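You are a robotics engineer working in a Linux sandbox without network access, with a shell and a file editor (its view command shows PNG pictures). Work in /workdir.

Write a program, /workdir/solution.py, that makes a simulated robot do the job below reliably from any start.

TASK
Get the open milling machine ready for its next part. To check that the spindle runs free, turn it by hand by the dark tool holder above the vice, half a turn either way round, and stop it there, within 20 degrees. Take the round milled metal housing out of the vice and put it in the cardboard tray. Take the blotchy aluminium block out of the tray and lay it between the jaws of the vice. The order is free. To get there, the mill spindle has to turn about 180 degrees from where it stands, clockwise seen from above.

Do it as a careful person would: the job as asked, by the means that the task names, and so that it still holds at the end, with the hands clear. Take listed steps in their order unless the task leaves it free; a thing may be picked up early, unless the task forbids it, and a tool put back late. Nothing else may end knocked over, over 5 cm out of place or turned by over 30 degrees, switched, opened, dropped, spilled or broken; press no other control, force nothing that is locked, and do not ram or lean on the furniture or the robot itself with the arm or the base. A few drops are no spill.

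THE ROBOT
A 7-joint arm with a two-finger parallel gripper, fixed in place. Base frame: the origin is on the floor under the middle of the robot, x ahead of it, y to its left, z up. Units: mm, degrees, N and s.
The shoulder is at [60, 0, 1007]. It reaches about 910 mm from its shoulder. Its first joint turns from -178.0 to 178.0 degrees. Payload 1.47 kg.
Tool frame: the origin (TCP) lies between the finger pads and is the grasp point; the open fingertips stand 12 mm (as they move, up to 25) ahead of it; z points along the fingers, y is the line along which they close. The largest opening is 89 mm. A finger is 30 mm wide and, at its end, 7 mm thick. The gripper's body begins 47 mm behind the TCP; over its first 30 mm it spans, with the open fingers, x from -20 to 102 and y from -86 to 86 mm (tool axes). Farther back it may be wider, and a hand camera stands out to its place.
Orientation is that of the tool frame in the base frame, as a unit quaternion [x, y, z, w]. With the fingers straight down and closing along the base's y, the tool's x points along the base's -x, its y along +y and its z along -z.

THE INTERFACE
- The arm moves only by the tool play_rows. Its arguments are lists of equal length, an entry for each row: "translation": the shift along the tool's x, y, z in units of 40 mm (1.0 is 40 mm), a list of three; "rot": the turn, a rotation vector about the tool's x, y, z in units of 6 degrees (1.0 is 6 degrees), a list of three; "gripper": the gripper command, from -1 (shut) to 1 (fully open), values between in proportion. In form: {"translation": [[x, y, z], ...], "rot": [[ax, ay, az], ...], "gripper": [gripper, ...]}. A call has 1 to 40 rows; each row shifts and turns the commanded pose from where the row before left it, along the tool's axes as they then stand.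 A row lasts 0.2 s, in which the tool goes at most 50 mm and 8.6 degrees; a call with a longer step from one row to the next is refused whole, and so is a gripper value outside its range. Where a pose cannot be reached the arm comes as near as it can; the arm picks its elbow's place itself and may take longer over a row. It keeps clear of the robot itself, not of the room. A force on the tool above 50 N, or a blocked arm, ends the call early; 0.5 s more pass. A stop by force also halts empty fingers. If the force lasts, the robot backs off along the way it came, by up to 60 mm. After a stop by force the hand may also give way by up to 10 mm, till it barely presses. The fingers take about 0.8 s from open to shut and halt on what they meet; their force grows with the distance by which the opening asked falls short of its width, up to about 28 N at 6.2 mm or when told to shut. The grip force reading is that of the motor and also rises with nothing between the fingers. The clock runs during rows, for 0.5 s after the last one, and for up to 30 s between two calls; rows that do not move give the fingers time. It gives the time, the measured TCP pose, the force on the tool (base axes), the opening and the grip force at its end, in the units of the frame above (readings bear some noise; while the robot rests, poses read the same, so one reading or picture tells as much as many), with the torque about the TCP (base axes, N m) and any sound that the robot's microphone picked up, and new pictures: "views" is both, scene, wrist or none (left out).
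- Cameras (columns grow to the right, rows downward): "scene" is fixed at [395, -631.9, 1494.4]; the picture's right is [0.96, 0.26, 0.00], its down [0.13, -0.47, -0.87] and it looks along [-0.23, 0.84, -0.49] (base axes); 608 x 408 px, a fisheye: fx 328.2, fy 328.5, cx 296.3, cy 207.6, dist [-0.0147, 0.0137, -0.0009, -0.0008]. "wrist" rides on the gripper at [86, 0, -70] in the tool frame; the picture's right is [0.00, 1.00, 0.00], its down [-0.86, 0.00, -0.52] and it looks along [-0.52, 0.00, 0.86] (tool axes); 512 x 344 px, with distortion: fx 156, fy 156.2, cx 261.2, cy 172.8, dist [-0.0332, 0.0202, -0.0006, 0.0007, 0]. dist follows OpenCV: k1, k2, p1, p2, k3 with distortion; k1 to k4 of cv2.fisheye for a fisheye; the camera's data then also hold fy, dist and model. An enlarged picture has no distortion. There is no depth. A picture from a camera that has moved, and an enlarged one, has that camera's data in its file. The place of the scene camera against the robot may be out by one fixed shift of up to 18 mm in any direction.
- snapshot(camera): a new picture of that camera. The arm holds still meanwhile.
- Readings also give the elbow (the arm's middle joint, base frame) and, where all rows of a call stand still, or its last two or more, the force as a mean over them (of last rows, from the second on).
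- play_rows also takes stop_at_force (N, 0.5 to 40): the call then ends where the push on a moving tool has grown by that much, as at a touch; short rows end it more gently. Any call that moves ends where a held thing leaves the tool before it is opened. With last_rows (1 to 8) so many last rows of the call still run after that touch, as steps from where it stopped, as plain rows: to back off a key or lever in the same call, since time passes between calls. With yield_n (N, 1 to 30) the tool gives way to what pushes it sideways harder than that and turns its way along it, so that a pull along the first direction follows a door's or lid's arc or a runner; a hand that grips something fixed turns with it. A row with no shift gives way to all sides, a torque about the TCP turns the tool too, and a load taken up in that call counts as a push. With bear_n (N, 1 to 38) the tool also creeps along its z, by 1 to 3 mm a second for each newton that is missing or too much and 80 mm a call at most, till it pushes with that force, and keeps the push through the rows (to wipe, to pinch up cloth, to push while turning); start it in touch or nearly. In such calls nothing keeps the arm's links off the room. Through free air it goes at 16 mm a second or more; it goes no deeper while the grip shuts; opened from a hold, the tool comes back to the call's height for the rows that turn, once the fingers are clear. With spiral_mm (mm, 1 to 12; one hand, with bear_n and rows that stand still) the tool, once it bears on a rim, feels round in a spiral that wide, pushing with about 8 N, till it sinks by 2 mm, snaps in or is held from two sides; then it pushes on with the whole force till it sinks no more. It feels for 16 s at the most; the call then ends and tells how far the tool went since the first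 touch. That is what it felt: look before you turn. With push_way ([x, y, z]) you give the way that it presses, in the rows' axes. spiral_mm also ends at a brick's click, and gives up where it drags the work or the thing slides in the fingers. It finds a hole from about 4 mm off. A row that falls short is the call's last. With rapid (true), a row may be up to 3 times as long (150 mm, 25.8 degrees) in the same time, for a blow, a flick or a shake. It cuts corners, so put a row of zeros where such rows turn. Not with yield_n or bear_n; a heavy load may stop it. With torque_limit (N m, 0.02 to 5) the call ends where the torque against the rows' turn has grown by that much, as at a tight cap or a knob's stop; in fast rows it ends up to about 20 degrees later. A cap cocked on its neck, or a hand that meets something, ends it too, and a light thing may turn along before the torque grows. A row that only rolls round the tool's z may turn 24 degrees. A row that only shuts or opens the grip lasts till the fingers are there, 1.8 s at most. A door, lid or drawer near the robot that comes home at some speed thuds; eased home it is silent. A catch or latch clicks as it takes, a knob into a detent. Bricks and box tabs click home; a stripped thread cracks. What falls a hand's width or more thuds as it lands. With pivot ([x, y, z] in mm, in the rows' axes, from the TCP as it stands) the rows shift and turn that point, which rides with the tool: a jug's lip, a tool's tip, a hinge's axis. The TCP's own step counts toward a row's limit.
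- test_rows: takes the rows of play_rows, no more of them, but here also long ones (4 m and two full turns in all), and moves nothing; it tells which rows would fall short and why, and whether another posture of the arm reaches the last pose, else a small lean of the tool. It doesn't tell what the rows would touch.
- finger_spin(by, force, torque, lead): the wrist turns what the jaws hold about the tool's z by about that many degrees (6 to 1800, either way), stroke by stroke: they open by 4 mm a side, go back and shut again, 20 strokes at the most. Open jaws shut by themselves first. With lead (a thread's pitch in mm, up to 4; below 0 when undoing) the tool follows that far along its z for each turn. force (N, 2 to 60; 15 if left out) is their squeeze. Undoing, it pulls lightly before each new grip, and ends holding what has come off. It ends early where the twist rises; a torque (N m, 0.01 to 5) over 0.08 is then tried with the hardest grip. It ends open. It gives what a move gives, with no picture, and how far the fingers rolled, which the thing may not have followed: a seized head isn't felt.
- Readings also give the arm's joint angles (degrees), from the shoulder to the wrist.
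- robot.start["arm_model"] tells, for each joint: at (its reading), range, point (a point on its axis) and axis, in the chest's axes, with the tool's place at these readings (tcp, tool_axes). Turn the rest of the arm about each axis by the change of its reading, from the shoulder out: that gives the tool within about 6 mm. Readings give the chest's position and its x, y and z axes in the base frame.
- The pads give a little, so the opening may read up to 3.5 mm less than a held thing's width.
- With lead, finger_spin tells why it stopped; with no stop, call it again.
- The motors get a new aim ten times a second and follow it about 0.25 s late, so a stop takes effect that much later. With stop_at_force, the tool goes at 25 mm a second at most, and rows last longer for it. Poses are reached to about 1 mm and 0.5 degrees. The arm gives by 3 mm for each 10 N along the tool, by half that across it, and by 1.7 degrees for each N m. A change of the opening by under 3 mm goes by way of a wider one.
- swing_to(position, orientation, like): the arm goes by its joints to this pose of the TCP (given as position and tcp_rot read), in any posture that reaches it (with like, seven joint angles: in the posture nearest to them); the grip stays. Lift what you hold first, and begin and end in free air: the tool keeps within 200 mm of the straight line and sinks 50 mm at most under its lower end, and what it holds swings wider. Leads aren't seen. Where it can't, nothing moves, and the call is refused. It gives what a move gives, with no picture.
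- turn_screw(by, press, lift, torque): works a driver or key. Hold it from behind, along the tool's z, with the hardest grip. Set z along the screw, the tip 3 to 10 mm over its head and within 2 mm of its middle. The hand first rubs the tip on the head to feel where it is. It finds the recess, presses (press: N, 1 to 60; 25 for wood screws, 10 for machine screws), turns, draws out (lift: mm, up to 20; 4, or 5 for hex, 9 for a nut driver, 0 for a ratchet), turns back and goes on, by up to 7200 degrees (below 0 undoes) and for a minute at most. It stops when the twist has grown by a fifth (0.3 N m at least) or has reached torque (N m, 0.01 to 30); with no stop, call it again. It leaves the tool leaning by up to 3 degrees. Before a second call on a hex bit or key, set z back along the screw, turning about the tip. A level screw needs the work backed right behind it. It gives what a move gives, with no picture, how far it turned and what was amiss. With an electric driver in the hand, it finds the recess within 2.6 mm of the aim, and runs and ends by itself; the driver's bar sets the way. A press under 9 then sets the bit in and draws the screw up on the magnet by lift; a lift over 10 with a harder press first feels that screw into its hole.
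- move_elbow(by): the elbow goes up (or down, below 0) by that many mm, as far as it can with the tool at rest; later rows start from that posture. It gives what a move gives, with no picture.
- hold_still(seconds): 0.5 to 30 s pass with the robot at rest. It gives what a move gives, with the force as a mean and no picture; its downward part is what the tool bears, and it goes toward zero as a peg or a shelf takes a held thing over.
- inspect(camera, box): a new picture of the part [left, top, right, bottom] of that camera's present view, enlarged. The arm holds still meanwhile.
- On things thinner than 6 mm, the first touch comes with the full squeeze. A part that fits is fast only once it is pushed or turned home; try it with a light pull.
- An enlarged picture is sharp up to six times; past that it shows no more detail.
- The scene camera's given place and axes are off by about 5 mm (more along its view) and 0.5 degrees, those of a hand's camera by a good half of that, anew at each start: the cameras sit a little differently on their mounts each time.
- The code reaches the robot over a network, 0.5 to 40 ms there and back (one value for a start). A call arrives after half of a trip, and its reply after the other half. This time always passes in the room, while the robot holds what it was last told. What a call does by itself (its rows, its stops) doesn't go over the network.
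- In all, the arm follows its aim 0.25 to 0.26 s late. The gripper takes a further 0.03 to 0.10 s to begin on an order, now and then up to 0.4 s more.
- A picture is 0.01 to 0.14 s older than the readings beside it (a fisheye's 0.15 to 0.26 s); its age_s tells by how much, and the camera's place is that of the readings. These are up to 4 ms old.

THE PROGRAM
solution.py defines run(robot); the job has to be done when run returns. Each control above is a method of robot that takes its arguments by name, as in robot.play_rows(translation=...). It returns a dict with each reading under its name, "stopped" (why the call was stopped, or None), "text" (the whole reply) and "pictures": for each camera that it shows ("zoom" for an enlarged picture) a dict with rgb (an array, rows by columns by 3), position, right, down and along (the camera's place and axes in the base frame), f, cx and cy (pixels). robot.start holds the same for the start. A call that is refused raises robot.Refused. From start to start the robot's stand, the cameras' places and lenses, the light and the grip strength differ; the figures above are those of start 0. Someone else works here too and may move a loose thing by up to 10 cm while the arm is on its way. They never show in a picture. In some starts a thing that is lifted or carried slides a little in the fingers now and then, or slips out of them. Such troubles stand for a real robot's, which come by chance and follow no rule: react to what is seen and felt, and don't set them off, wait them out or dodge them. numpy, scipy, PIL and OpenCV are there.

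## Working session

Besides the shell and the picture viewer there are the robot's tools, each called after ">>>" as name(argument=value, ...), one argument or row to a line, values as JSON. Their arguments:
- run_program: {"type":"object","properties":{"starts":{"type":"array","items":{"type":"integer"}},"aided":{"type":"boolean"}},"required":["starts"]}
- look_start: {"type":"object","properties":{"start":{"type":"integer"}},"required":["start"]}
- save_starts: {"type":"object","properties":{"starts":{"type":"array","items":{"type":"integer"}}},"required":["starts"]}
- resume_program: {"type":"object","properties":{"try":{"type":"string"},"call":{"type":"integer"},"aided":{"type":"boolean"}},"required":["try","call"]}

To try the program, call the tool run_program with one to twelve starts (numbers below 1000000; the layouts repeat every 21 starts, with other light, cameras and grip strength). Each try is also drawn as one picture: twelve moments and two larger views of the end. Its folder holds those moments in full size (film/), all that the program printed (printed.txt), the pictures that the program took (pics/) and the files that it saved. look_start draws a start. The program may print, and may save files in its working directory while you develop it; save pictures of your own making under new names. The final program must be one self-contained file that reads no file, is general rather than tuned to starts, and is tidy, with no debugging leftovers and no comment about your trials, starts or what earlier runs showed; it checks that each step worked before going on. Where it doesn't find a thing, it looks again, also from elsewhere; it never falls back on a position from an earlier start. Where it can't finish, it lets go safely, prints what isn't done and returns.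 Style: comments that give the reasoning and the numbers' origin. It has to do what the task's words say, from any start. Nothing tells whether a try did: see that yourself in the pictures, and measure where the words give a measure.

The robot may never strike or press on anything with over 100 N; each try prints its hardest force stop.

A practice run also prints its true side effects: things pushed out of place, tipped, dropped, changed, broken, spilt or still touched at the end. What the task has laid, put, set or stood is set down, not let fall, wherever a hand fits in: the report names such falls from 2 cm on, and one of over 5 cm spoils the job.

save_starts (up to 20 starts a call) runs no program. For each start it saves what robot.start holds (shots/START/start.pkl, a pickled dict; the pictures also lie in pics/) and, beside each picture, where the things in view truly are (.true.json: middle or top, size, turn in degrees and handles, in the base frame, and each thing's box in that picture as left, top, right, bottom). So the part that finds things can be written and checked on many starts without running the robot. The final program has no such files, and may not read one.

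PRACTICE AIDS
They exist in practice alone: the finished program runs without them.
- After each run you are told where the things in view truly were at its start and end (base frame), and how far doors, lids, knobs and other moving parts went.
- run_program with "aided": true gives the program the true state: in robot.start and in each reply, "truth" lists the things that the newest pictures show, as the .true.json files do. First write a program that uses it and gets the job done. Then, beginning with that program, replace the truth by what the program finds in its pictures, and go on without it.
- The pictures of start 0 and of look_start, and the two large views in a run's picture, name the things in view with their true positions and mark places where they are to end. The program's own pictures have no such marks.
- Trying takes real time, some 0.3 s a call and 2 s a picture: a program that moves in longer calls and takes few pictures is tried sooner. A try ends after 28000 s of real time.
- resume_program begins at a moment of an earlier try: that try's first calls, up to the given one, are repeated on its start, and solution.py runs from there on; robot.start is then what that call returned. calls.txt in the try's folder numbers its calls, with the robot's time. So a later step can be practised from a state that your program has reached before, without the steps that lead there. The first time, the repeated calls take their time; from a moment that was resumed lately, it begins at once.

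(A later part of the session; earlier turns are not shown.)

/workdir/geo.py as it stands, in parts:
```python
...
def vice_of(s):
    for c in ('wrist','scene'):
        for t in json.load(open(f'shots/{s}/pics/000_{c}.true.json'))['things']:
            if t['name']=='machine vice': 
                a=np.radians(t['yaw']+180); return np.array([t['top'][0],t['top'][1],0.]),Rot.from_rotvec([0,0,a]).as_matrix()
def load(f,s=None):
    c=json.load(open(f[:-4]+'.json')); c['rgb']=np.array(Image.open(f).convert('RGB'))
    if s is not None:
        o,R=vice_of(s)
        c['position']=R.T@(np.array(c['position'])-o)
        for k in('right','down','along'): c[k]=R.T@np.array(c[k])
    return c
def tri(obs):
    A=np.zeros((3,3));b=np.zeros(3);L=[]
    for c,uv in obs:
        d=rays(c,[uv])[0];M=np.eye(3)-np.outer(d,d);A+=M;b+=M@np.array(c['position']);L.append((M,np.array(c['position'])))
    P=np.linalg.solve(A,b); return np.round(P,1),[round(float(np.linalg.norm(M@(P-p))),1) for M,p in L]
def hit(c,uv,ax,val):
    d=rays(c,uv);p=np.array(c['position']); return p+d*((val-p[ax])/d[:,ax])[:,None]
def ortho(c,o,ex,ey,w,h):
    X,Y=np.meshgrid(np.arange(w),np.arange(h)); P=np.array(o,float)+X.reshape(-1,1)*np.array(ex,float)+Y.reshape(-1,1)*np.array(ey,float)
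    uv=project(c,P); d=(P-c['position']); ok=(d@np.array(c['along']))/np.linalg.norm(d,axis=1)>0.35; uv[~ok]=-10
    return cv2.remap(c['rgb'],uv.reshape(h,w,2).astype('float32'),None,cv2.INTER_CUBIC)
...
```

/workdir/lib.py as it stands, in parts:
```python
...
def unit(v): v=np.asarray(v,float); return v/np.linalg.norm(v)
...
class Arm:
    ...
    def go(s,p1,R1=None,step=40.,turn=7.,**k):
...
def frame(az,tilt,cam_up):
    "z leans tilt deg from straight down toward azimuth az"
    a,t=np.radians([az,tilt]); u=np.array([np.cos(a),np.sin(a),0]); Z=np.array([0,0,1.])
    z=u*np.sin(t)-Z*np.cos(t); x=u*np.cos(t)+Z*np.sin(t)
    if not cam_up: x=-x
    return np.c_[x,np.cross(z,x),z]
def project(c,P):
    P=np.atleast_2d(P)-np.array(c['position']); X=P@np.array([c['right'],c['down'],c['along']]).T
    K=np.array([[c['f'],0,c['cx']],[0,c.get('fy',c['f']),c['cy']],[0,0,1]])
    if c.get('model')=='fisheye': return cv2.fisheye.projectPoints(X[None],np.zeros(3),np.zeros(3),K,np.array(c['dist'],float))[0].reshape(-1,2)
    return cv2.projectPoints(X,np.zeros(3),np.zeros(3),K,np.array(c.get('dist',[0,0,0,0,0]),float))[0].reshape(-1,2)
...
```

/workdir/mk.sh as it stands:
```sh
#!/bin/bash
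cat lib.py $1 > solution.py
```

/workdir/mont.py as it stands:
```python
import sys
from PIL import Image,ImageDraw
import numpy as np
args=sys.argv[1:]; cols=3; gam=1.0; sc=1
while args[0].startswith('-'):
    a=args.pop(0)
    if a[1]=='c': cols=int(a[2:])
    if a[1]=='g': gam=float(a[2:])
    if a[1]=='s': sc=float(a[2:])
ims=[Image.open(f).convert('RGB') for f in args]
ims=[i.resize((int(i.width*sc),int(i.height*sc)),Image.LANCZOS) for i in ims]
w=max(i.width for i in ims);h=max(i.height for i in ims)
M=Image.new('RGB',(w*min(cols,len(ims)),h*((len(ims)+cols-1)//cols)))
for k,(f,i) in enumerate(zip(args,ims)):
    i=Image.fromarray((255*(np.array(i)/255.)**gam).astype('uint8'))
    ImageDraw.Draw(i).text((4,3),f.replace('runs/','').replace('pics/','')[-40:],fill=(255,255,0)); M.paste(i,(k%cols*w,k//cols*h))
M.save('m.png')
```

View /workdir/m.png

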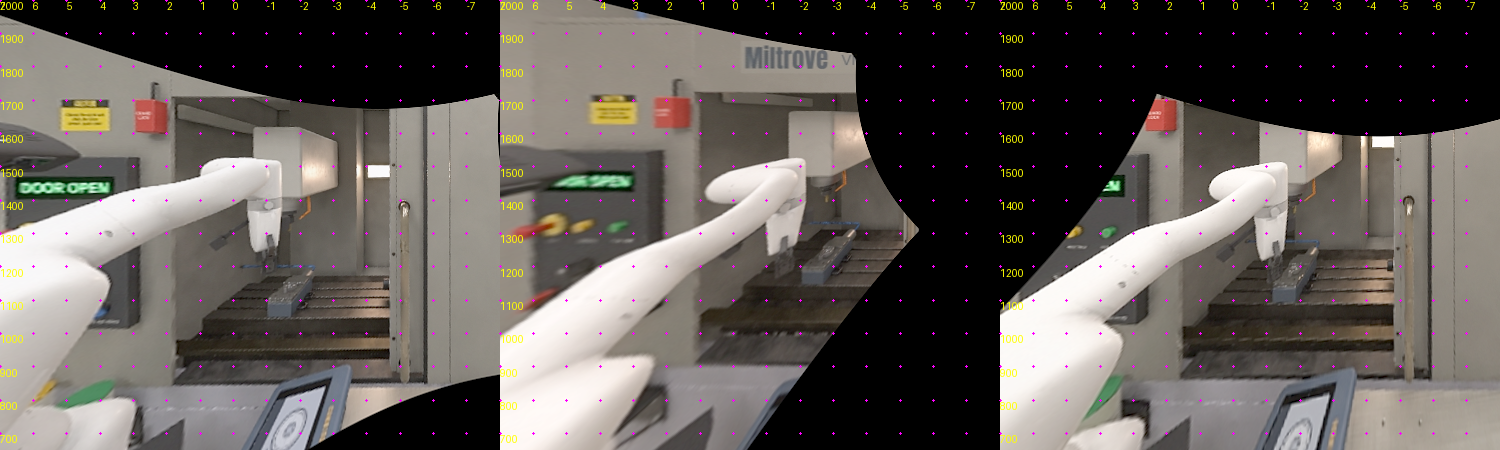

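>>> save_starts(
  starts=[40,41,42,43,44,45,46,47,48,49,50,51,52,53,54,55,56,57,58,59],
)

```text
shots/40: start.pkl, pics/000_scene.true.json, pics/000_wrist.true.json
shots/41: start.pkl, pics/000_scene.true.json, pics/000_wrist.true.json
shots/42: start.pkl, pics/000_scene.true.json, pics/000_wrist.true.json
shots/43: start.pkl, pics/000_scene.true.json, pics/000_wrist.true.json
shots/44: start.pkl, pics/000_scene.true.json, pics/000_wrist.true.json
shots/45: start.pkl, pics/000_scene.true.json, pics/000_wrist.true.json
shots/46: start.pkl, pics/000_scene.true.json, pics/000_wrist.true.json
shots/47: start.pkl, pics/000_scene.true.json, pics/000_wrist.true.json
shots/48: start.pkl, pics/000_scene.true.json, pics/000_wrist.true.json
shots/49: start.pkl, pics/000_scene.true.json, pics/000_wrist.true.json
shots/50: start.pkl, pics/000_scene.true.json, pics/000_wrist.true.json
shots/51: start.pkl, pics/000_scene.true.json, pics/000_wrist.true.json
shots/52: start.pkl, pics/000_scene.true.json, pics/000_wrist.true.json
shots/53: start.pkl, pics/000_scene.true.json, pics/000_wrist.true.json
shots/54: start.pkl, pics/000_scene.true.json, pics/000_wrist.true.json
shots/55: start.pkl, pics/000_scene.true.json, pics/000_wrist.true.json
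shots/56: start.pkl, pics/000_scene.true.json, pics/000_wrist.true.json
shots/57: start.pkl, pics/000_scene.true.json, pics/000_wrist.true.json
shots/58: start.pkl, pics/000_scene.true.json, pics/000_wrist.true.json
shots/59: start.pkl, pics/000_scene.true.json, pics/000_wrist.true.json
```

>>> save_starts(
  starts=[60,61,62,63,64,65,66,67,68,69,70,71,72,73,74,75,76,77,78,82],
)

```text
shots/60: start.pkl, pics/000_scene.true.json, pics/000_wrist.true.json
shots/61: start.pkl, pics/000_scene.true.json, pics/000_wrist.true.json
shots/62: start.pkl, pics/000_scene.true.json, pics/000_wrist.true.json
shots/63: start.pkl, pics/000_scene.true.json, pics/000_wrist.true.json
shots/64: start.pkl, pics/000_scene.true.json, pics/000_wrist.true.json
shots/65: start.pkl, pics/000_scene.true.json, pics/000_wrist.true.json
shots/66: start.pkl, pics/000_scene.true.json, pics/000_wrist.true.json
shots/67: start.pkl, pics/000_scene.true.json, pics/000_wrist.true.json
shots/68: start.pkl, pics/000_scene.true.json, pics/000_wrist.true.json
shots/69: start.pkl, pics/000_scene.true.json, pics/000_wrist.true.json
shots/70: start.pkl, pics/000_scene.true.json, pics/000_wrist.true.json
shots/71: start.pkl, pics/000_scene.true.json, pics/000_wrist.true.json
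shots/72: start.pkl, pics/000_scene.true.json, pics/000_wrist.true.json
shots/73: start.pkl, pics/000_scene.true.json, pics/000_wrist.true.json
shots/74: start.pkl, pics/000_scene.true.json, pics/000_wrist.true.json
shots/75: start.pkl, pics/000_scene.true.json, pics/000_wrist.true.json
shots/76: start.pkl, pics/000_scene.true.json, pics/000_wrist.true.json
shots/77: start.pkl, pics/000_scene.true.json, pics/000_wrist.true.json
shots/78: start.pkl, pics/000_scene.true.json, pics/000_wrist.true.json
shots/82: start.pkl, pics/000_scene.true.json, pics/000_wrist.true.json
```

```bash
cd /workdir; cat > summ2.py <<'E'
from geo import *
import os
G={}
for s in sorted(int(x) for x in os.listdir('shots')):
    d=pickle.load(open(f'shots/{s}/start.pkl','rb'))
    T={}
    for c in ('scene','wrist'):
        for t in json.load(open(f'shots/{s}/pics/000_{c}.true.json'))['things']: T[t['name']]=t
    o,R=vice_of(s)
    f=lambda n:tuple((np.round(R.T@(np.array(T[n]['centre'])-o)/4)*4).astype(int).tolist()) if n in T else None
    G.setdefault((tuple(T['machine vice']['top']),T['machine vice']['yaw'],f('milled metal housing'),f('tarnished aluminium block')),[]).append(s)
for k,v in G.items(): print(k,v)
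F=[pickle.load(open(f'shots/{s}/start.pkl','rb'))['pictures']['wrist'] for s in range(0,60,6)]
print([(c['f'],c['cx'],c['cy'],c['rgb'].shape[:2]) for c in F])
for s in (19,40,61,82):
    d=pickle.load(open(f'shots/{s}/start.pkl','rb')); print(s,d['position'],d['joint angles'])
E
python3 summ2.py
```

```text
((431.0, 361.0, 930.0), -135.0, (-8, 0, 944), (-752, -420, 872)) [0, 3, 6, 9, 21, 24, 27, 30, 42, 45, 48, 51, 63, 66, 69, 72]
((502.0, 290.0, 930.0), -135.0, (-8, 0, 944), (-752, -420, 872)) [1, 4, 7, 10, 22, 25, 28, 31, 43, 46, 49, 52, 64, 67, 70, 73]
((467.0, 325.0, 930.0), -135.0, (-8, 0, 944), (-752, -420, 872)) [2, 5, 8, 11, 12, 13, 14, 15, 16, 17, 18, 20, 23, 26, 29, 32, 33, 34, 35, 36, 37, 38, 39, 41, 44, 47, 50, 53, 54, 55, 56, 57, 58, 59, 60, 62, 65, 68, 71, 74, 75, 76, 77, 78]
((250.0, 610.0, 930.0), -90.0, (-8, 0, 944), (-752, -420, 872)) [19, 40, 61, 82]
[(156.0, 261.2, 172.8, (344, 512)), (156.0, 261.2, 172.8, (344, 512)), (156.0, 261.2, 172.8, (344, 512)), (156.0, 261.2, 172.8, (344, 512)), (156.0, 261.2, 172.8, (344, 512)), (156.0, 261.2, 172.8, (344, 512)), (156.0, 261.2, 172.8, (344, 512)), (156.0, 261.2, 172.8, (344, 512)), (156.0, 261.2, 172.8, (344, 512)), (156.0, 261.2, 172.8, (344, 512))]
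19 [324.8, 34.0, 1229.4] [44.2, -34.0, -19.3, 100.1, -11.5, 112.0, -156.4]
40 [317.1, -44.4, 1381.9] [7.0, 5.8, -23.5, 24.6, 4.5, 150.0, 167.5]
61 [324.9, 33.9, 1229.4] [44.2, -34.0, -19.3, 100.1, -11.5, 112.0, -156.4]
82 [430.9, 47.6, 1229.7] [75.6, -21.6, -48.1, 84.6, -17.0, 109.5, -156.2]
```

```bash
cd /workdir; cat > kin.py <<'E'
from lib import *
class Kin:
    def __init__(s,start):
        m=start['arm_model']; C=np.array(start['chest axes']).T; o=np.array(start['chest position'])
        s.at=np.array(m['at']); s.lim=np.array(m['range']); s.pt=np.array(m['point'])@C.T+o; s.ax=np.array([unit(a) for a in m['axis']])@C.T
        s.tcp=C@np.array(m['tcp'])+o; s.R=C@np.array(m['tool_axes']).T
    def fk(s,q):
        R=np.eye(3);t=np.zeros(3);P=[];A=[]
        for i in range(7):
            p=R@s.pt[i]+t;a=R@s.ax[i];P.append(p);A.append(a)
            Ri=cv2.Rodrigues(a*np.radians(q[i]-s.at[i]))[0]; R=Ri@R; t=Ri@(t-p)+p
        return R@s.tcp+t,R@s.R,np.array(P),np.array(A)
    def ik(s,p1,R1,q):
        q=np.array(q,float)
        for _ in range(60):
            p,R,P,A=s.fk(q); e=np.r_[p1-p,200*cv2.Rodrigues(R1@R.T)[0].ravel()]
            if np.linalg.norm(e)<0.3: return q
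            J=np.r_[np.cross(A,p-P).T,200*A.T]
            d=np.degrees(J.T@np.linalg.solve(J@J.T+100*np.eye(6),e)); d*=min(1,20/np.abs(d).max())
            q=np.clip(q+d,s.lim[:,0]+4,s.lim[:,1]-4)
        return None
E
cat > t2.py <<'E'
from kin import *
from geo import *
np.set_printoptions(precision=0,suppress=True,linewidth=200)
d=pickle.load(open('shots/0/start.pkl','rb')); k=Kin(d)
for s in (1,2,11,19,82):
    e=pickle.load(open(f'shots/{s}/start.pkl','rb')); p,R,P,A=k.fk(e['joint angles']); print(p,e['position'],P[3],e['elbow'])
p,R,P,A=k.fk([0]*7); print(p,R,P,A,sep='\n')
p,R,P,A=k.fk([0,0,0,90,0,90,0]); print(p,R,P,A,sep='\n')
E
python3 t2.py
```

```text
[ 311.   78. 1381.] [310.3, 78.1, 1381.3] [ 130.   20. 1296.] [130.0, 20.2, 1294.6]
[ 327.   -8. 1230.] [326.8, -8.3, 1229.8] [   2. -145. 1261.] [3.7, -145.3, 1259.4]
[ 327.   -8. 1229.] [326.8, -8.4, 1229.6] [  55.  186. 1239.] [54.2, 188.0, 1241.3]
[ 325.   34. 1229.] [324.8, 34.0, 1229.4] [ -16.  -98. 1278.] [-16.7, -98.6, 1277.0]
[ 431.   47. 1229.] [430.9, 47.6, 1229.7] [  79.  -83. 1292.] [78.9, -82.6, 1290.8]
[ -41.    0. 1889.]
[[-1.  0. -0.]
 [-0. -1. -0.]
 [-0. -0.  1.]]
[[  60.    0. 1007.]
 [  60.    0. 1007.]
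 [  60.    0. 1300.]
 [ 113.    0. 1300.]
 [  35.    0. 1643.]
 [  35.    0. 1643.]
 [ -41.    0. 1740.]]
[[ 0.  0.  1.]
 [-0.  1.  0.]
 [-0.  0.  1.]
 [-0.  1. -0.]
 [-0.  0.  1.]
 [-0.  1.  0.]
 [-0. -0.  1.]]
[ 531.    0. 1131.]
[[ 1. -0.  0.]
 [-0. -1.  0.]
 [ 0. -0. -1.]]
[[  60.    0. 1007.]
 [  60.    0. 1007.]
 [  60.    0. 1300.]
 [ 113.    0. 1300.]
 [ 455.    0. 1378.]
 [ 455.    0. 1378.]
 [ 531.    0. 1281.]]
[[ 0.  0.  1.]
 [-0.  1.  0.]
 [-0.  0.  1.]
 [-0.  1. -0.]
 [ 1.  0.  0.]
 [ 0.  1.  0.]
 [ 0.  0. -1.]]
```

```bash
cd /workdir; cat > cell.py <<'E'
from kin import *
BOX=dict(lwall=(-240,-190,235,1000,0,2100),panel=(-335,-230,330,620,1030,1550),rwall=(-240,-170,-1500,-455,0,2100),handle=(-300,-230,-550,-490,850,1400),
 lintel=(-240,-170,-600,400,1725,2200),head=(-115,400,-120,120,1385,1680),nose=(-50,50,-50,50,1320,1385),holder=(-20,20,-20,20,1210,1320),
 table=(-240,400,-1000,1000,0,870),vice=(-75,150,-55,55,0,945),bench=(-1600,-240,-1200,-150,0,860),console=(-620,-320,-385,-165,0,945),cups=(-400,-240,290,560,0,880))
B=np.array(list(BOX.values()),float); LO=B[:,0::2]; HI=B[:,1::2]
def balls(k,q):
    p,R,P,A=k.fk(q); corner=P[4]-A[4]*342
    L=[]
    def seg(a,b,r,n): L.extend([np.r_[a+(b-a)*t,r] for t in np.linspace(0,1,n)])
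    seg(P[1],P[2] if 0 else P[1]+A[2]*293,70,5); seg(P[3],P[3],100,1); seg(corner+A[4]*60,P[4]-A[4]*60,55,6); seg(P[4],P[4],80,1)
    seg(p-R[:,2]*250,p-R[:,2]*120,48,4)
    return np.array(L)
def clear(k,q,o,M):
    L=balls(k,q); C=(L[:,:3]-o)@M
    D=np.linalg.norm(np.maximum(0,np.maximum(LO[None]-C[:,None],C[:,None]-HI[None])),axis=2)-L[:,3:]
    i,j=np.unravel_index(D.argmin(),D.shape); return D[i,j],list(BOX)[j],i
E
cat > t3.py <<'E'
from cell import *
from geo import *
np.set_printoptions(precision=0,suppress=True,linewidth=200)
rng=np.random.default_rng(0)
for s in (0,1,19):
    d=pickle.load(open(f'shots/{s}/start.pkl','rb')); k=Kin(d); o,M=vice_of(s)
    for name,p,R in (('vice',(0,0,950),frame(0,30,True)),('spin0',(0,0,1268),frame(0,90,False)),('tray',(-752,-421,880),frame(180,30,True))):
        S=[]
        for _ in range(150):
            q=k.ik(o+M@p,M@R,rng.uniform(k.lim[:,0],k.lim[:,1]))
            if q is not None: S.append((clear(k,q,o,M),q))
        S.sort(key=lambda x:-x[0][0]); print(s,name,len(S)); seen=[]
        for c,q in S:
            if all(np.abs(q-w).max()>70 for w in seen) and c[0]>15 and len(seen)<6:
                seen.append(q); print('   ',q,round(c[0]),c[1:], 'elbow',M.T@(k.fk(q)[2][3]-o))
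E
python3 t3.py
```

```text
0 vice 75
    [ 155.   14. -110.  137.   34.   21.  -26.] 61 ('vice', np.int64(16)) elbow [-489.   74. 1296.]
    [-100.    6.  144.  138.   -9.   17.    6.] 61 ('vice', np.int64(16)) elbow [-492.  -13. 1303.]
    [-14. -10.  59. 138.  23.  19. -18.] 61 ('vice', np.int64(16)) elbow [-491.   50. 1300.]
    [ 67.  -6. -24. 138.  -5.  17.   3.] 61 ('vice', np.int64(16)) elbow [-492.   -5. 1303.]
    [-145.    5. -171.  138.    4.   17.   -4.] 61 ('vice', np.int64(16)) elbow [-492.   11. 1304.]
    [-41.  71. 106. 131. -89.  69.  52.] 45 ('console', np.int64(2)) elbow [-450. -262. 1115.]
0 spin0 60
    [  -8.  -27.   31.  138.  -40.  -38. -131.] 39 ('nose', np.int64(16)) elbow [-553.   99. 1288.]
    [-27. -58.  51. 132. 128.  37.  94.] 39 ('nose', np.int64(16)) elbow [-550.  238. 1191.]
    [ 148.   63. -128.  133.  128.   42.   98.] 39 ('nose', np.int64(16)) elbow [-534.  257. 1168.]
    [ 126.  -72.  -52.  134. -129.   47. -106.] 39 ('nose', np.int64(16)) elbow [-516. -265. 1129.]
    [-29.  63. 130. 129.  50. -70.  81.] 39 ('nose', np.int64(16)) elbow [-411. -216. 1172.]
    [ -60.   64.  128.  133. -128.   39.  -99.] 39 ('nose', np.int64(16)) elbow [-542. -243. 1166.]
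0 tray 72
    [131. -31. 171.  97. 147. -51. -81.] 42 ('console', np.int64(16)) elbow [-541. -186. 1233.]
    [124.  -6. 171. 130. -43.  42. 103.] 42 ('console', np.int64(16)) elbow [-541.  -71. 1293.]
    [ -29.   36.  -40.   95.  171.  -47. -101.] 42 ('console', np.int64(16)) elbow [-494. -200. 1220.]
    [  6.  16. -73. 132. -22.  34.  88.] 41 ('console', np.int64(16)) elbow [-473.  -94. 1284.]
    [ 43. -76. -79. 126. -97. 107. 121.] 41 ('console', np.int64(16)) elbow [-801.  -34. 1089.]
    [-163.  -42.   96.  132.   23.   34.   56.] 41 ('console', np.int64(16)) elbow [-368. -133. 1223.]
1 vice 75
    [-75.  10. 107. 136.  -7.  18.  -9.] 61 ('vice', np.int64(16)) elbow [-492.   50. 1298.]
    [107. -11. -75. 135.  -9.  19.  -7.] 61 ('vice', np.int64(16)) elbow [-493.   46. 1297.]
    [ 19.  -3.  14. 135.  20.  20. -29.] 61 ('vice', np.int64(16)) elbow [-480.  103. 1302.]
    [-169.    3. -158.  135.   21.   20.  -30.] 61 ('vice', np.int64(16)) elbow [-479.  105. 1302.]
    [-54.  67. 102. 129. -82.  60.  37.] 61 ('vice', np.int64(16)) elbow [-507. -163. 1131.]
    [129. -79. -74. 128. -89.  71.  37.] 31 ('console', np.int64(5)) elbow [-495. -181. 1076.]
1 spin0 85
    [ -16.  -16.   25.  131.  -55.  -46. -127.] 39 ('nose', np.int64(16)) elbow [-516.  151. 1301.]
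    [ 95. -37. -46. 139.  20. -27. 136.] 39 ('nose', np.int64(16)) elbow [-585.  -30. 1262.]
    [ -65.   71.  122.  128. -124.   29. -114.] 39 ('nose', np.int64(16)) elbow [-567. -160. 1127.]
    [ 25. -25.   8. 125. 128.  17.  54.] 39 ('nose', np.int64(16)) elbow [-588.  141. 1294.]
    [-129.   25.  167.  122.  137.    9.   37.] 39 ('nose', np.int64(16)) elbow [-594.   87. 1294.]
    [ 171.   32. -148.  128.  124.   30.   70.] 39 ('nose', np.int64(16)) elbow [-565.  220. 1279.]
1 tray 54
    [171. -36. 121. 110.   3.  41.  73.] 42 ('console', np.int64(16)) elbow [-439.  -78. 1226.]
    [129. -54. 171.  57. 156. -66. -92.] 42 ('console', np.int64(16)) elbow [-555. -157. 1139.]
    [ -45.   56.  -26.   56.  171.  -64. -100.] 42 ('console', np.int64(16)) elbow [-538. -161. 1133.]
    [-82.  68.  67.  62.  92. -91. -70.] 41 ('console', np.int64(16)) elbow [-649. -144. 1096.]
    [-80.  23.  22. 107. -49.  54. 106.] 41 ('console', np.int64(16)) elbow [-593.  -36. 1257.]
    [  98.  -68. -113.   62.   92.  -91.  -70.] 41 ('console', np.int64(16)) elbow [-649. -144. 1096.]
19 vice 76
    [  5.  58.  86. 105. -70.  50.  20.] 61 ('vice', np.int64(16)) elbow [-534.  -56. 1157.]
    [-100.  -17.  171.  109.   26.   28.  -38.] 61 ('vice', np.int64(16)) elbow [-478.  158. 1272.]
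    [-117.  -17. -171.  110.   16.   26.  -32.] 61 ('vice', np.int64(16)) elbow [-486.  136. 1272.]
    [ 67.  17.   5. 110.  18.  26. -33.] 61 ('vice', np.int64(16)) elbow [-485.  141. 1273.]
19 spin0 88
    [-136.  -96.  -21.   96.   42.  -75.   15.] 39 ('nose', np.int64(16)) elbow [-392.  -12. 1023.]
    [ 40.  -4.  30. 106. 121.  24.  59.] 39 ('nose', np.int64(16)) elbow [-575.  189. 1303.]
    [ 52.  98. 168.  95.  36. -80.   7.] 39 ('nose', np.int64(16)) elbow [-370.   14. 1015.]
    [-134.   -9. -169.  106.  -59.  -40. -130.] 39 ('nose', np.int64(16)) elbow [-534.  131. 1289.]
    [-13.  29. 102.  95. 141.  -1.  11.] 39 ('nose', np.int64(16)) elbow [-588.   51. 1269.]
    [167. -29. -78.  95. 141.  -1.  11.] 39 ('nose', np.int64(16)) elbow [-588.   50. 1269.]
19 tray 39
    [-135.  -65.  105.   88.   36.   61.   64.] 41 ('console', np.int64(16)) elbow [-453.  -36. 1120.]
    [ 152.  -39. -147.   86.  -54.   71.  113.] 41 ('console', np.int64(16)) elbow [-685.  -16. 1208.]
    [-48.  61.  74.  84. -85.  95. 121.] 41 ('console', np.int64(16)) elbow [-772.  -23. 1137.]
    [ 43.  57. -67.  89.  25.  57.  69.] 41 ('console', np.int64(16)) elbow [-471.  -32. 1147.]
    [ 132.  -93.  -71.   86. -123.  124.  114.] 41 ('console', np.int64(16)) elbow [-793.  -45. 1008.]
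```

```bash
cd /workdir; cat > t4.py <<'E'
from geo import *
np.set_printoptions(precision=1,suppress=True,linewidth=200)
a=load('runs/004_start0/pics/008_zoom.png',0); b=load('runs/004_start0/pics/012_zoom.png',0)
print('nozzle tip',tri([(a,(680-512,497-346)),(b,(128,838-692))]))
print('nozzle knee',tri([(a,(598-512,558-346)),(b,(22,917-692))]))
print('nozzle root',hit(a,[(616-512,668-346)],0,20))
ims=[ortho(c,(0,70,1400),(0,-1/3,0),(0,0,-1/3),600,630) for c in (a,b)]
im=Image.fromarray(np.hstack(ims)); d=ImageDraw.Draw(im)
for k in range(2):
    for v in range(70,-130,-10):
        d.text((k*600+(70-v)*3,0),str(v),fill=(255,255,0))
        for z in range(1400,1190,-10):
            x,y=k*600+(70-v)*3,(1400-z)*3; d.point([x,y],fill=(255,0,255)); d.point([x+1,y],fill=(255,0,255))
            if v==70:d.text((x,y-5),str(z),fill=(255,255,0))
im.save('m.png')
E
python3 t4.py
cat > e2.py <<'E'
def run(robot):
    a=Arm(robot)
    T={t['name']:t for t in robot.start['truth']}
    V=np.array(T['machine vice']['top']); az=T['machine vice']['yaw']+180
    M=Rot.from_rotvec([0,0,np.radians(az)]).as_matrix(); o=np.array([V[0],V[1],0])
    W=lambda *p:o+M@np.array(p,float)
    def look(P,half):
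        c=robot.snapshot(camera='wrist')['pictures']['wrist']
        x,y=project(c,P)[0]; hw=half*c['f']/((P-c['position'])@c['along']); hh=hw*2/3
        r=robot.inspect(camera='wrist',box=[int(x-hw),int(y-hh),int(x+hw),int(y+hh)])
    def swing(p,R,like):
        t=a.r['time']
        a.r=robot.swing_to(position=list(p),orientation=list(Rot.from_matrix(R).as_quat()),like=like)
        print('swing',a.r['stopped'],a.r['position'],np.round(p),a.r['joint angles'],a.r['time']-t)
    swing(W(-220,0,1150),frame(az,10,True),[az,-20,0,130,0,30,0])
    look(W(0,0,940),110)
    a.go(W(-120,0,1030),frame(az,30,True))
    look(W(0,0,940),110)
    a.go(W(-40,0,1010),frame(az,30,True))
    look(W(0,0,940),90)
    a.go(W(-60,-70,1000),frame(az+30,35,True))
    look(W(0,0,940),90)
    a.go(W(-120,0,1030),frame(az,30,True))
    a.go(W(-260,-60,1150),frame(az-10,20,True))
    swing(W(-752,-421,1050),frame(az+180,30,True),[az-115,20,0,100,-40,50,90])
    look(W(-752,-421,870),250)
    a.go(W(-730,-421,950),frame(az+180,30,True))
    look(W(-752,-421,870),90)
E
./mk.sh e2.py
```

```text
nozzle tip (array([ -12.3,  -43.8, 1252.5]), [0.3, 0.3])
nozzle knee (array([  -6.5,  -89.3, 1288.9]), [0.6, 0.6])
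nozzle root [[  20.   -93.5 1381. ]]
```

View /workdir/m.png

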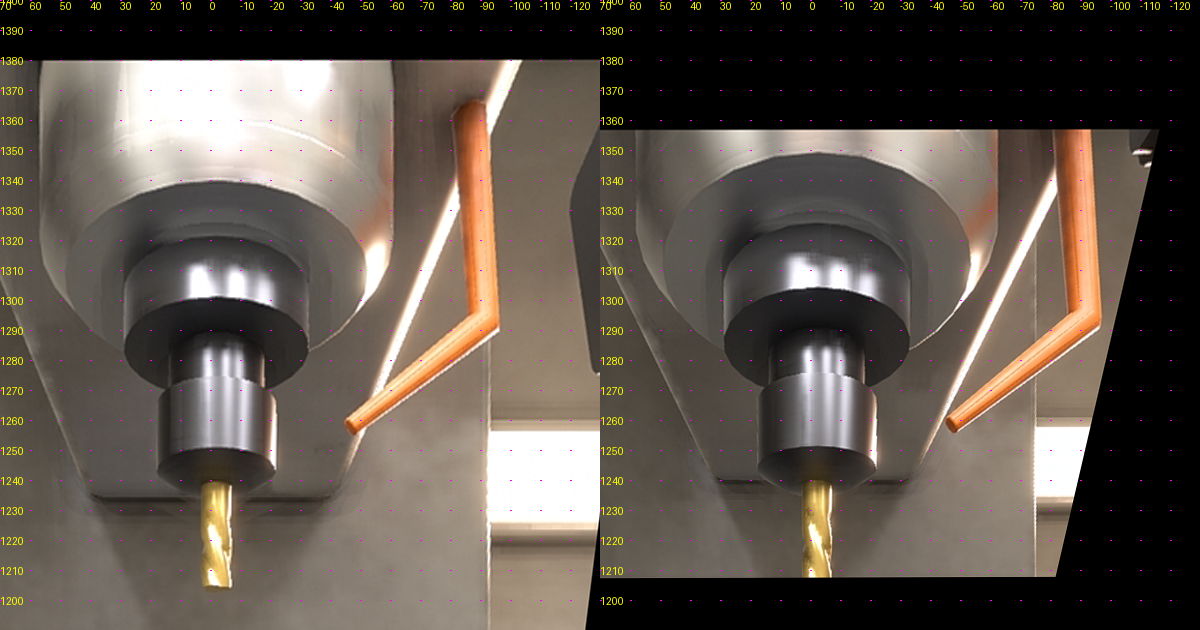

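>>> run_program(
  starts=[2],
  aided=true,
)

```text
start 2: the program crashed; ended at 4 s after 3 calls; force stops 0; side effects: none; picture: runs/007_start2/film.png
truly, at the start (base frame, mm): mill spindle middle [467.0, 325.0, 1273.0], turned to 0.0 degrees (shut 0.0, open 360.0); milled metal housing middle [462.0, 320.0, 944.0], turned -135.0 degrees; cardboard tray middle [253.0, -526.0, 886.0], turned -136.0 degrees; tarnished aluminium block middle [233.0, -505.0, 873.0], turned -135.0 degrees; machine vice top [467.0, 325.0, 930.0], turned -135.0 degrees; screen console middle [327.0, -201.0, 902.0], turned -135.0 degrees; console run button middle [311.0, -325.0, 940.0], slid to -0.0 (shut 0.0, open 2.0); braided console lead middle [178.0, -187.0, 845.0]
truly, at the end (base frame, mm): mill spindle middle [467.0, 325.0, 1273.0], turned to 0.0 degrees (shut 0.0, open 360.0); milled metal housing middle [462.0, 320.0, 944.0], turned -135.0 degrees; cardboard tray middle [253.0, -526.0, 886.0], turned -136.0 degrees; tarnished aluminium block middle [233.0, -505.0, 873.0], turned -135.0 degrees; machine vice top [467.0, 325.0, 930.0], turned -135.0 degrees; vice jaw middle [505.0, 364.0, 935.0], slid to 0.0 (shut 0.0, open 19.0); vice valve middle [-21.0, 403.0, 1070.0], turned to 0.0 degrees (shut 0.0, open 90.0)
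truly, parts that move: mill spindle turns from 0 (shut) to 360 (open) degrees: 0 at the start, 0 to 0 on the way, 0 at the end; console run button slides from 0 (shut) to 2 (open) mm: -0 at the start, -0 to -0 on the way, -0 at the end; vice jaw slides from 0 (shut) to 19 (open) mm: 0 at the start, 0 to 0 on the way, 0 at the end; vice valve turns from 0 (shut) to 90 (open) degrees: 0 at the start, 0 to 0 on the way, 0 at the end; cycle start button slides from 0 (shut) to 4 (open) mm: -0 at the start, -0 to -0 on the way, -0 at the end
swing None [311.9, 169.7, 1150.3] [ 311.  169. 1150.] [38.2, -39.5, -3.4, 123.2, -0.6, 86.4, -9.7] 3.5
Traceback (most recent call last):
  File "solution.py", line 64, in run
    look(W(0,0,940),110)
    ~~~~^^^^^^^^^^^^^^^^
  File "solution.py", line 58, in look
    r=robot.inspect(camera='wrist',box=[int(x-hw),int(y-hh),int(x+hw),int(y+hh)])
Refused: -48 is not a number from 0 to 344
```

```bash
cd /workdir; cat >> lib.py <<'E'
class X(Arm):
    def __init__(s,robot,V=None,az=None):
        Arm.__init__(s,robot)
        if V is None:
            T={t['name']:t for t in robot.start['truth']}
            V=np.array(T['machine vice']['top']); az=T['machine vice']['yaw']+180
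        s.az=az; s.M=Rot.from_rotvec([0,0,np.radians(az)]).as_matrix(); s.o=np.array([V[0],V[1],0])
    def W(s,*p): return s.o+s.M@np.array(p,float)
    def look(s,P,half,wide=True):
        c=s.robot.snapshot(camera='wrist')['pictures']['wrist']
        x,y=project(c,P)[0]; hw=min(255,half*c['f']/((P-c['position'])@c['along'])); hh=hw*2/3
        x=np.clip(x,hw,512-hw); y=np.clip(y,hh,344-hh)
        return s.robot.inspect(camera='wrist',box=[int(x-hw),int(y-hh),int(x+hw),int(y+hh)])
    def swing(s,p,R,like):
        t=s.r['time']
        s.r=s.robot.swing_to(position=list(p),orientation=list(Rot.from_matrix(R).as_quat()),like=like)
        print('swing',s.r['stopped'],s.r['position'],np.round(p),s.r['joint angles'],round(s.r['time']-t,1))
E
cat > e2.py <<'E'
def run(robot):
    a=X(robot); W=a.W; az=a.az; look=a.look; swing=a.swing
    swing(W(-220,0,1150),frame(az,25,True),[az,-20,0,130,0,30,0])
    look(W(0,0,940),110)
    a.go(W(-120,0,1030),frame(az,30,True))
    look(W(0,0,940),110)
    a.go(W(-40,0,1010),frame(az,30,True))
    look(W(0,0,940),90)
    a.go(W(-60,-70,1000),frame(az+30,35,True))
    look(W(0,0,940),90)
    a.go(W(-120,0,1030),frame(az,30,True))
    a.go(W(-260,-60,1150),frame(az-10,20,True))
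    swing(W(-752,-421,1050),frame(az+180,30,True),[az-115,20,0,100,-40,50,90])
    look(W(-752,-421,870),250)
    a.go(W(-730,-421,950),frame(az+180,30,True))
    look(W(-752,-421,870),90)
E
./mk.sh e2.py
```

```text
(no output)
```

>>> run_program(
  starts=[2],
  aided=true,
)

```text
start 2: the program ran to its end; ended at 15 s after 20 calls; force stops 0; side effects: none; picture: runs/008_start2/film.png
truly, at the start (base frame, mm): mill spindle middle [467.0, 325.0, 1273.0], turned to 0.0 degrees (shut 0.0, open 360.0); milled metal housing middle [462.0, 320.0, 944.0], turned -135.0 degrees; cardboard tray middle [253.0, -526.0, 886.0], turned -136.0 degrees; tarnished aluminium block middle [233.0, -505.0, 873.0], turned -135.0 degrees; machine vice top [467.0, 325.0, 930.0], turned -135.0 degrees; screen console middle [327.0, -201.0, 902.0], turned -135.0 degrees; console run button middle [311.0, -325.0, 940.0], slid to -0.0 (shut 0.0, open 2.0); braided console lead middle [178.0, -187.0, 845.0]
truly, at the end (base frame, mm): mill spindle middle [467.0, 325.0, 1273.0], turned to 0.0 degrees (shut 0.0, open 360.0); milled metal housing middle [462.0, 320.0, 944.0], turned -135.0 degrees; cardboard tray middle [253.0, -526.0, 886.0], turned -136.0 degrees; tarnished aluminium block middle [233.0, -505.0, 873.0], turned -135.0 degrees; machine vice top [467.0, 325.0, 930.0], turned -135.0 degrees; aluminium block middle [111.0, -620.0, 908.0], turned -135.0 degrees; aluminium block middle [112.0, -620.0, 889.0], turned -135.0 degrees; aluminium block middle [152.0, -660.0, 908.0], turned -135.0 degrees; aluminium block middle [71.0, -580.0, 908.0], turned -135.0 degrees; aluminium block middle [112.0, -620.0, 870.0], turned -135.0 degrees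; aluminium block middle [152.0, -660.0, 889.0], turned -135.0 degrees; aluminium block middle [71.0, -580.0, 889.0], turned -135.0 degrees; aluminium block middle [152.0, -660.0, 870.0], turned -135.0 degrees; aluminium block middle [71.0, -580.0, 870.0], turned -135.0 degrees; aluminium block middle [192.0, -700.0, 908.0], turned -135.0 degrees; aluminium block middle [31.0, -539.0, 908.0], turned -135.0 degrees
truly, parts that move: mill spindle turns from 0 (shut) to 360 (open) degrees: 0 at the start, 0 to 0 on the way, 0 at the end; console run button slides from 0 (shut) to 2 (open) mm: -0 at the start, -0 to -0 on the way, -0 at the end; vice jaw slides from 0 (shut) to 19 (open) mm: 0 at the start, 0 to 0 on the way, 0 at the end; vice valve turns from 0 (shut) to 90 (open) degrees: 0 at the start, 0 to 0 on the way, 0 at the end; cycle start button slides from 0 (shut) to 4 (open) mm: -0 at the start, -0 to -0 on the way, -0 at the end
swing None [311.4, 169.3, 1150.3] [ 311.  169. 1150.] [40.3, -52.6, -5.9, 135.9, -0.8, 72.0, -9.2] 3.5
go [ 382.  240. 1030.] err [0.5 0.3 0.6] 0.2 None [42.0, -36.3, -6.6, 149.8, 1.3, 36.9, -10.2] [-29.5, -91.0, 1274.1] [0.3, -0.3, 0.3]
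go [ 439.  297. 1010.] err [-1.9  0.1  0.8] 0.1 None [44.3, -18.1, -6.8, 139.7, 3.7, 28.6, -10.5] [36.8, -31.6, 1304.2] [0.6, -0.3, 1.3]
go [ 474.  233. 1000.] err [ 0.3 -0.4 -0.4] 0.6 None [62.2, -17.3, -39.8, 135.2, 27.4, 39.2, -72.3] [67.4, -62.8, 1300.4] [-0.8, 0.3, 0.8]
go [ 382.  240. 1030.] err [ 2.5  1.2 -1.1] 0.5 None [37.9, -35.5, -2.7, 149.7, 4.7, 36.4, -12.4] [-39.1, -77.9, 1275.1] [-0.9, 0.0, -0.5]
go [ 326.   99. 1150.] err [ 2.  -1.9  0. ] 0.1 None [28.4, -52.0, -7.2, 133.0, -1.6, 79.1, -12.1] [-111.7, -101.2, 1230.3] [-0.2, 0.2, -0.8]
swing None [232.7, -505.1, 1050.2] [ 233. -504. 1050.] [-50.5, 3.2, -9.8, 105.3, -30.9, 66.5, 86.4] 2.8
go [ 249. -489.  950.] err [-0.8  1.4  0.8] 0.3 None [-48.9, 6.5, -10.0, 117.0, -35.3, 54.5, 96.4] [108.8, -69.2, 1289.8] [0.7, 0.0, -0.2]
```

```bash
cd /workdir; ls runs/008_start2/pics/*.png | tr '\n' ' '; P=runs/008_start2/pics; python3 mont.py $(ls $P/*zoom.png) $(ls $P/*wrist.png | sed -n '2p;4p;6p')
```

```text
runs/008_start2/pics/000_scene.png runs/008_start2/pics/000_wrist.png runs/008_start2/pics/002_wrist.png runs/008_start2/pics/003_zoom.png runs/008_start2/pics/005_wrist.png runs/008_start2/pics/007_zoom.png runs/008_start2/pics/009_wrist.png runs/008_start2/pics/010_zoom.png runs/008_start2/pics/012_wrist.png runs/008_start2/pics/013_zoom.png runs/008_start2/pics/018_wrist.png runs/008_start2/pics/019_zoom.png runs/008_start2/pics/021_wrist.png runs/008_start2/pics/022_zoom.png 
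```

View /workdir/m.png

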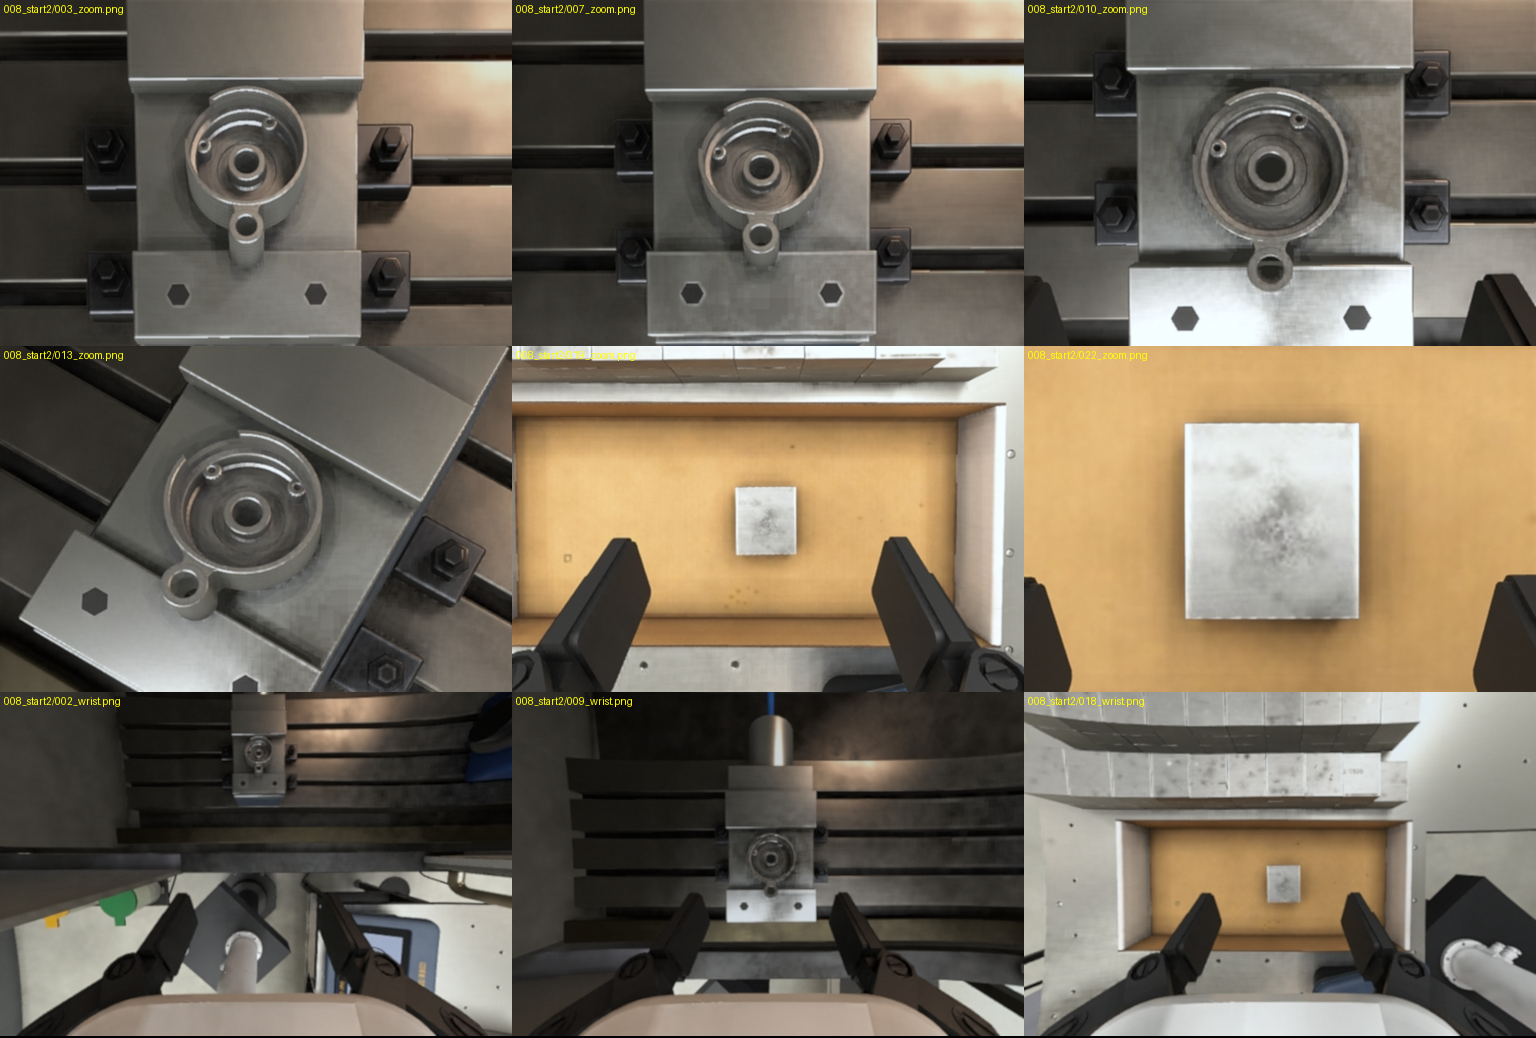

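```bash
cd /workdir; cat > t5.py <<'E'
from geo import *
np.set_printoptions(precision=1,suppress=True,linewidth=200)
P='runs/008_start2/pics/'
a,b,c,d=[load(P+f'{n:03d}_zoom.png',2) for n in (3,7,10,13)]
print([x['position'] for x in (a,b,c,d)])
print('screwL',tri([(a,(178,294)),(b,(180,293)),(c,(161,318)),(d,(95,255))]))
print('screwR',tri([(a,(316,294)),(b,(320,293)),(c,(333,318))]))
print('bore',tri([(a,(246,161)),(b,(249,168)),(c,(247,168)),(d,(247,166))]))
print('boss',tri([(a,(246,226)),(b,(248,236)),(c,(246,269)),(d,(185,237))]))
print('mov jaw L',tri([(a,(129,79)),(b,(134,90)),(c,(103,68)),(d,(180,22))]))
print('mov jaw R',tri([(a,(363,79)),(b,(365,90)),(c,(390,68)),(d,(421,154))]))
print('fix jaw L',tri([(a,(133,251)),(b,(135,251)),(c,(106,265)),(d,(76,186))]))
print('fix jaw L front',tri([(a,(135,336)),(b,(136,335)),(d,(20,272))]))
print('bolt FR',tri([(a,(389,269)),(b,(383,246)),(c,(408,214)),(d,(385,326))]))
print('bolt BR',tri([(a,(391,140)),(b,(382,131)),(c,(409,77)),(d,(456,212))]))
w=load(P+'002_wrist.png',2); print(w['position'])
print('jambs', hit(w,[(182,165),(425,168)],0,-215), hit(w,[(182,165),(425,168)],2,850))
w2=load(P+'009_wrist.png',2)
print('table corner',tri([(w,(122,29)),(w2,(54,67))]),tri([(w,(118,139)),(w2,(55,232))]))
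print('cyl',hit(w2,[(237,30),(280,30),(258,22),(215,75),(215,98)],2,925))
ims=[ortho(x,(110,90,z),(0,-1/2.5,0),(-1/2.5,0,0),450,520) for x,z in ((a,940),(c,940),(w2,940))]
im=Image.fromarray((255*(np.hstack(ims)/255.)**.7).astype('uint8')); d=ImageDraw.Draw(im)
for k in range(3):
    for v in range(90,-90,-10):
        d.text((k*450+(90-v)*2.5,0),str(v),fill=(255,255,0))
        for u in range(110,-100,-10):
            x,y=k*450+(90-v)*2.5,(110-u)*2.5; d.point([x,y],fill=(255,0,255)); d.point([x+1,y],fill=(255,0,255))
            if v==90:d.text((x,y-5),str(u),fill=(255,255,0))
im.save('m.png')
E
python3 t5.py
```

```text
[array([-170.9,   -0.1, 1250.1]), array([ -79.6,    0.1, 1133.1]), array([  -0.9,    1.5, 1114.6]), array([ -34.2,  -56.3, 1107.1])]
screwL (array([-51.3,  33.8, 943. ]), [1.3, 0.3, 0.8, 1.7])
screwR (array([-50.7, -26.1, 943.1]), [0.6, 0.9, 0.4])
bore (array([  1.4,   4. , 945. ]), [1.6, 0.6, 0.7, 1.5])
boss (array([-30.9,   4. , 958.5]), [1.3, 0.6, 0.7, 1.3])
mov jaw L (array([ 36.4,  54. , 940.7]), [1.4, 0.5, 0.6, 1.5])
mov jaw R (array([ 36.7, -45.9, 940.6]), [1.4, 0.8, 0.6, 1.0])
fix jaw L (array([-33.3,  53.3, 941.9]), [1.5, 0.1, 1.2, 2.4])
fix jaw L front (array([-69.5,  52.3, 944.9]), [1.5, 0.2, 1.5])
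bolt FR (array([-18.9, -67.6, 892.8]), [1.0, 0.4, 1.2, 2.0])
bolt BR (array([ 44. , -68.8, 888.4]), [1.7, 1.6, 0.7, 3.1])
[-170.8    0.  1250.1]
jambs [[-215.   388.9  491.6]
 [-215.  -591.6  693. ]] [[-194.1  205.2  850. ]
 [-202.6 -424.9  850. ]]
table corner (array([166.6, 363.1, 820. ]), [16.6, 16.6]) (array([-123.1,  403.3,  810.6]), [0.5, 0.5])
cyl [[167.7  30.7 925. ]
 [167.7 -21.4 925. ]
 [177.1   5.2 925. ]
 [113.8  57.5 925. ]
 [ 86.   57.5 925. ]]
```

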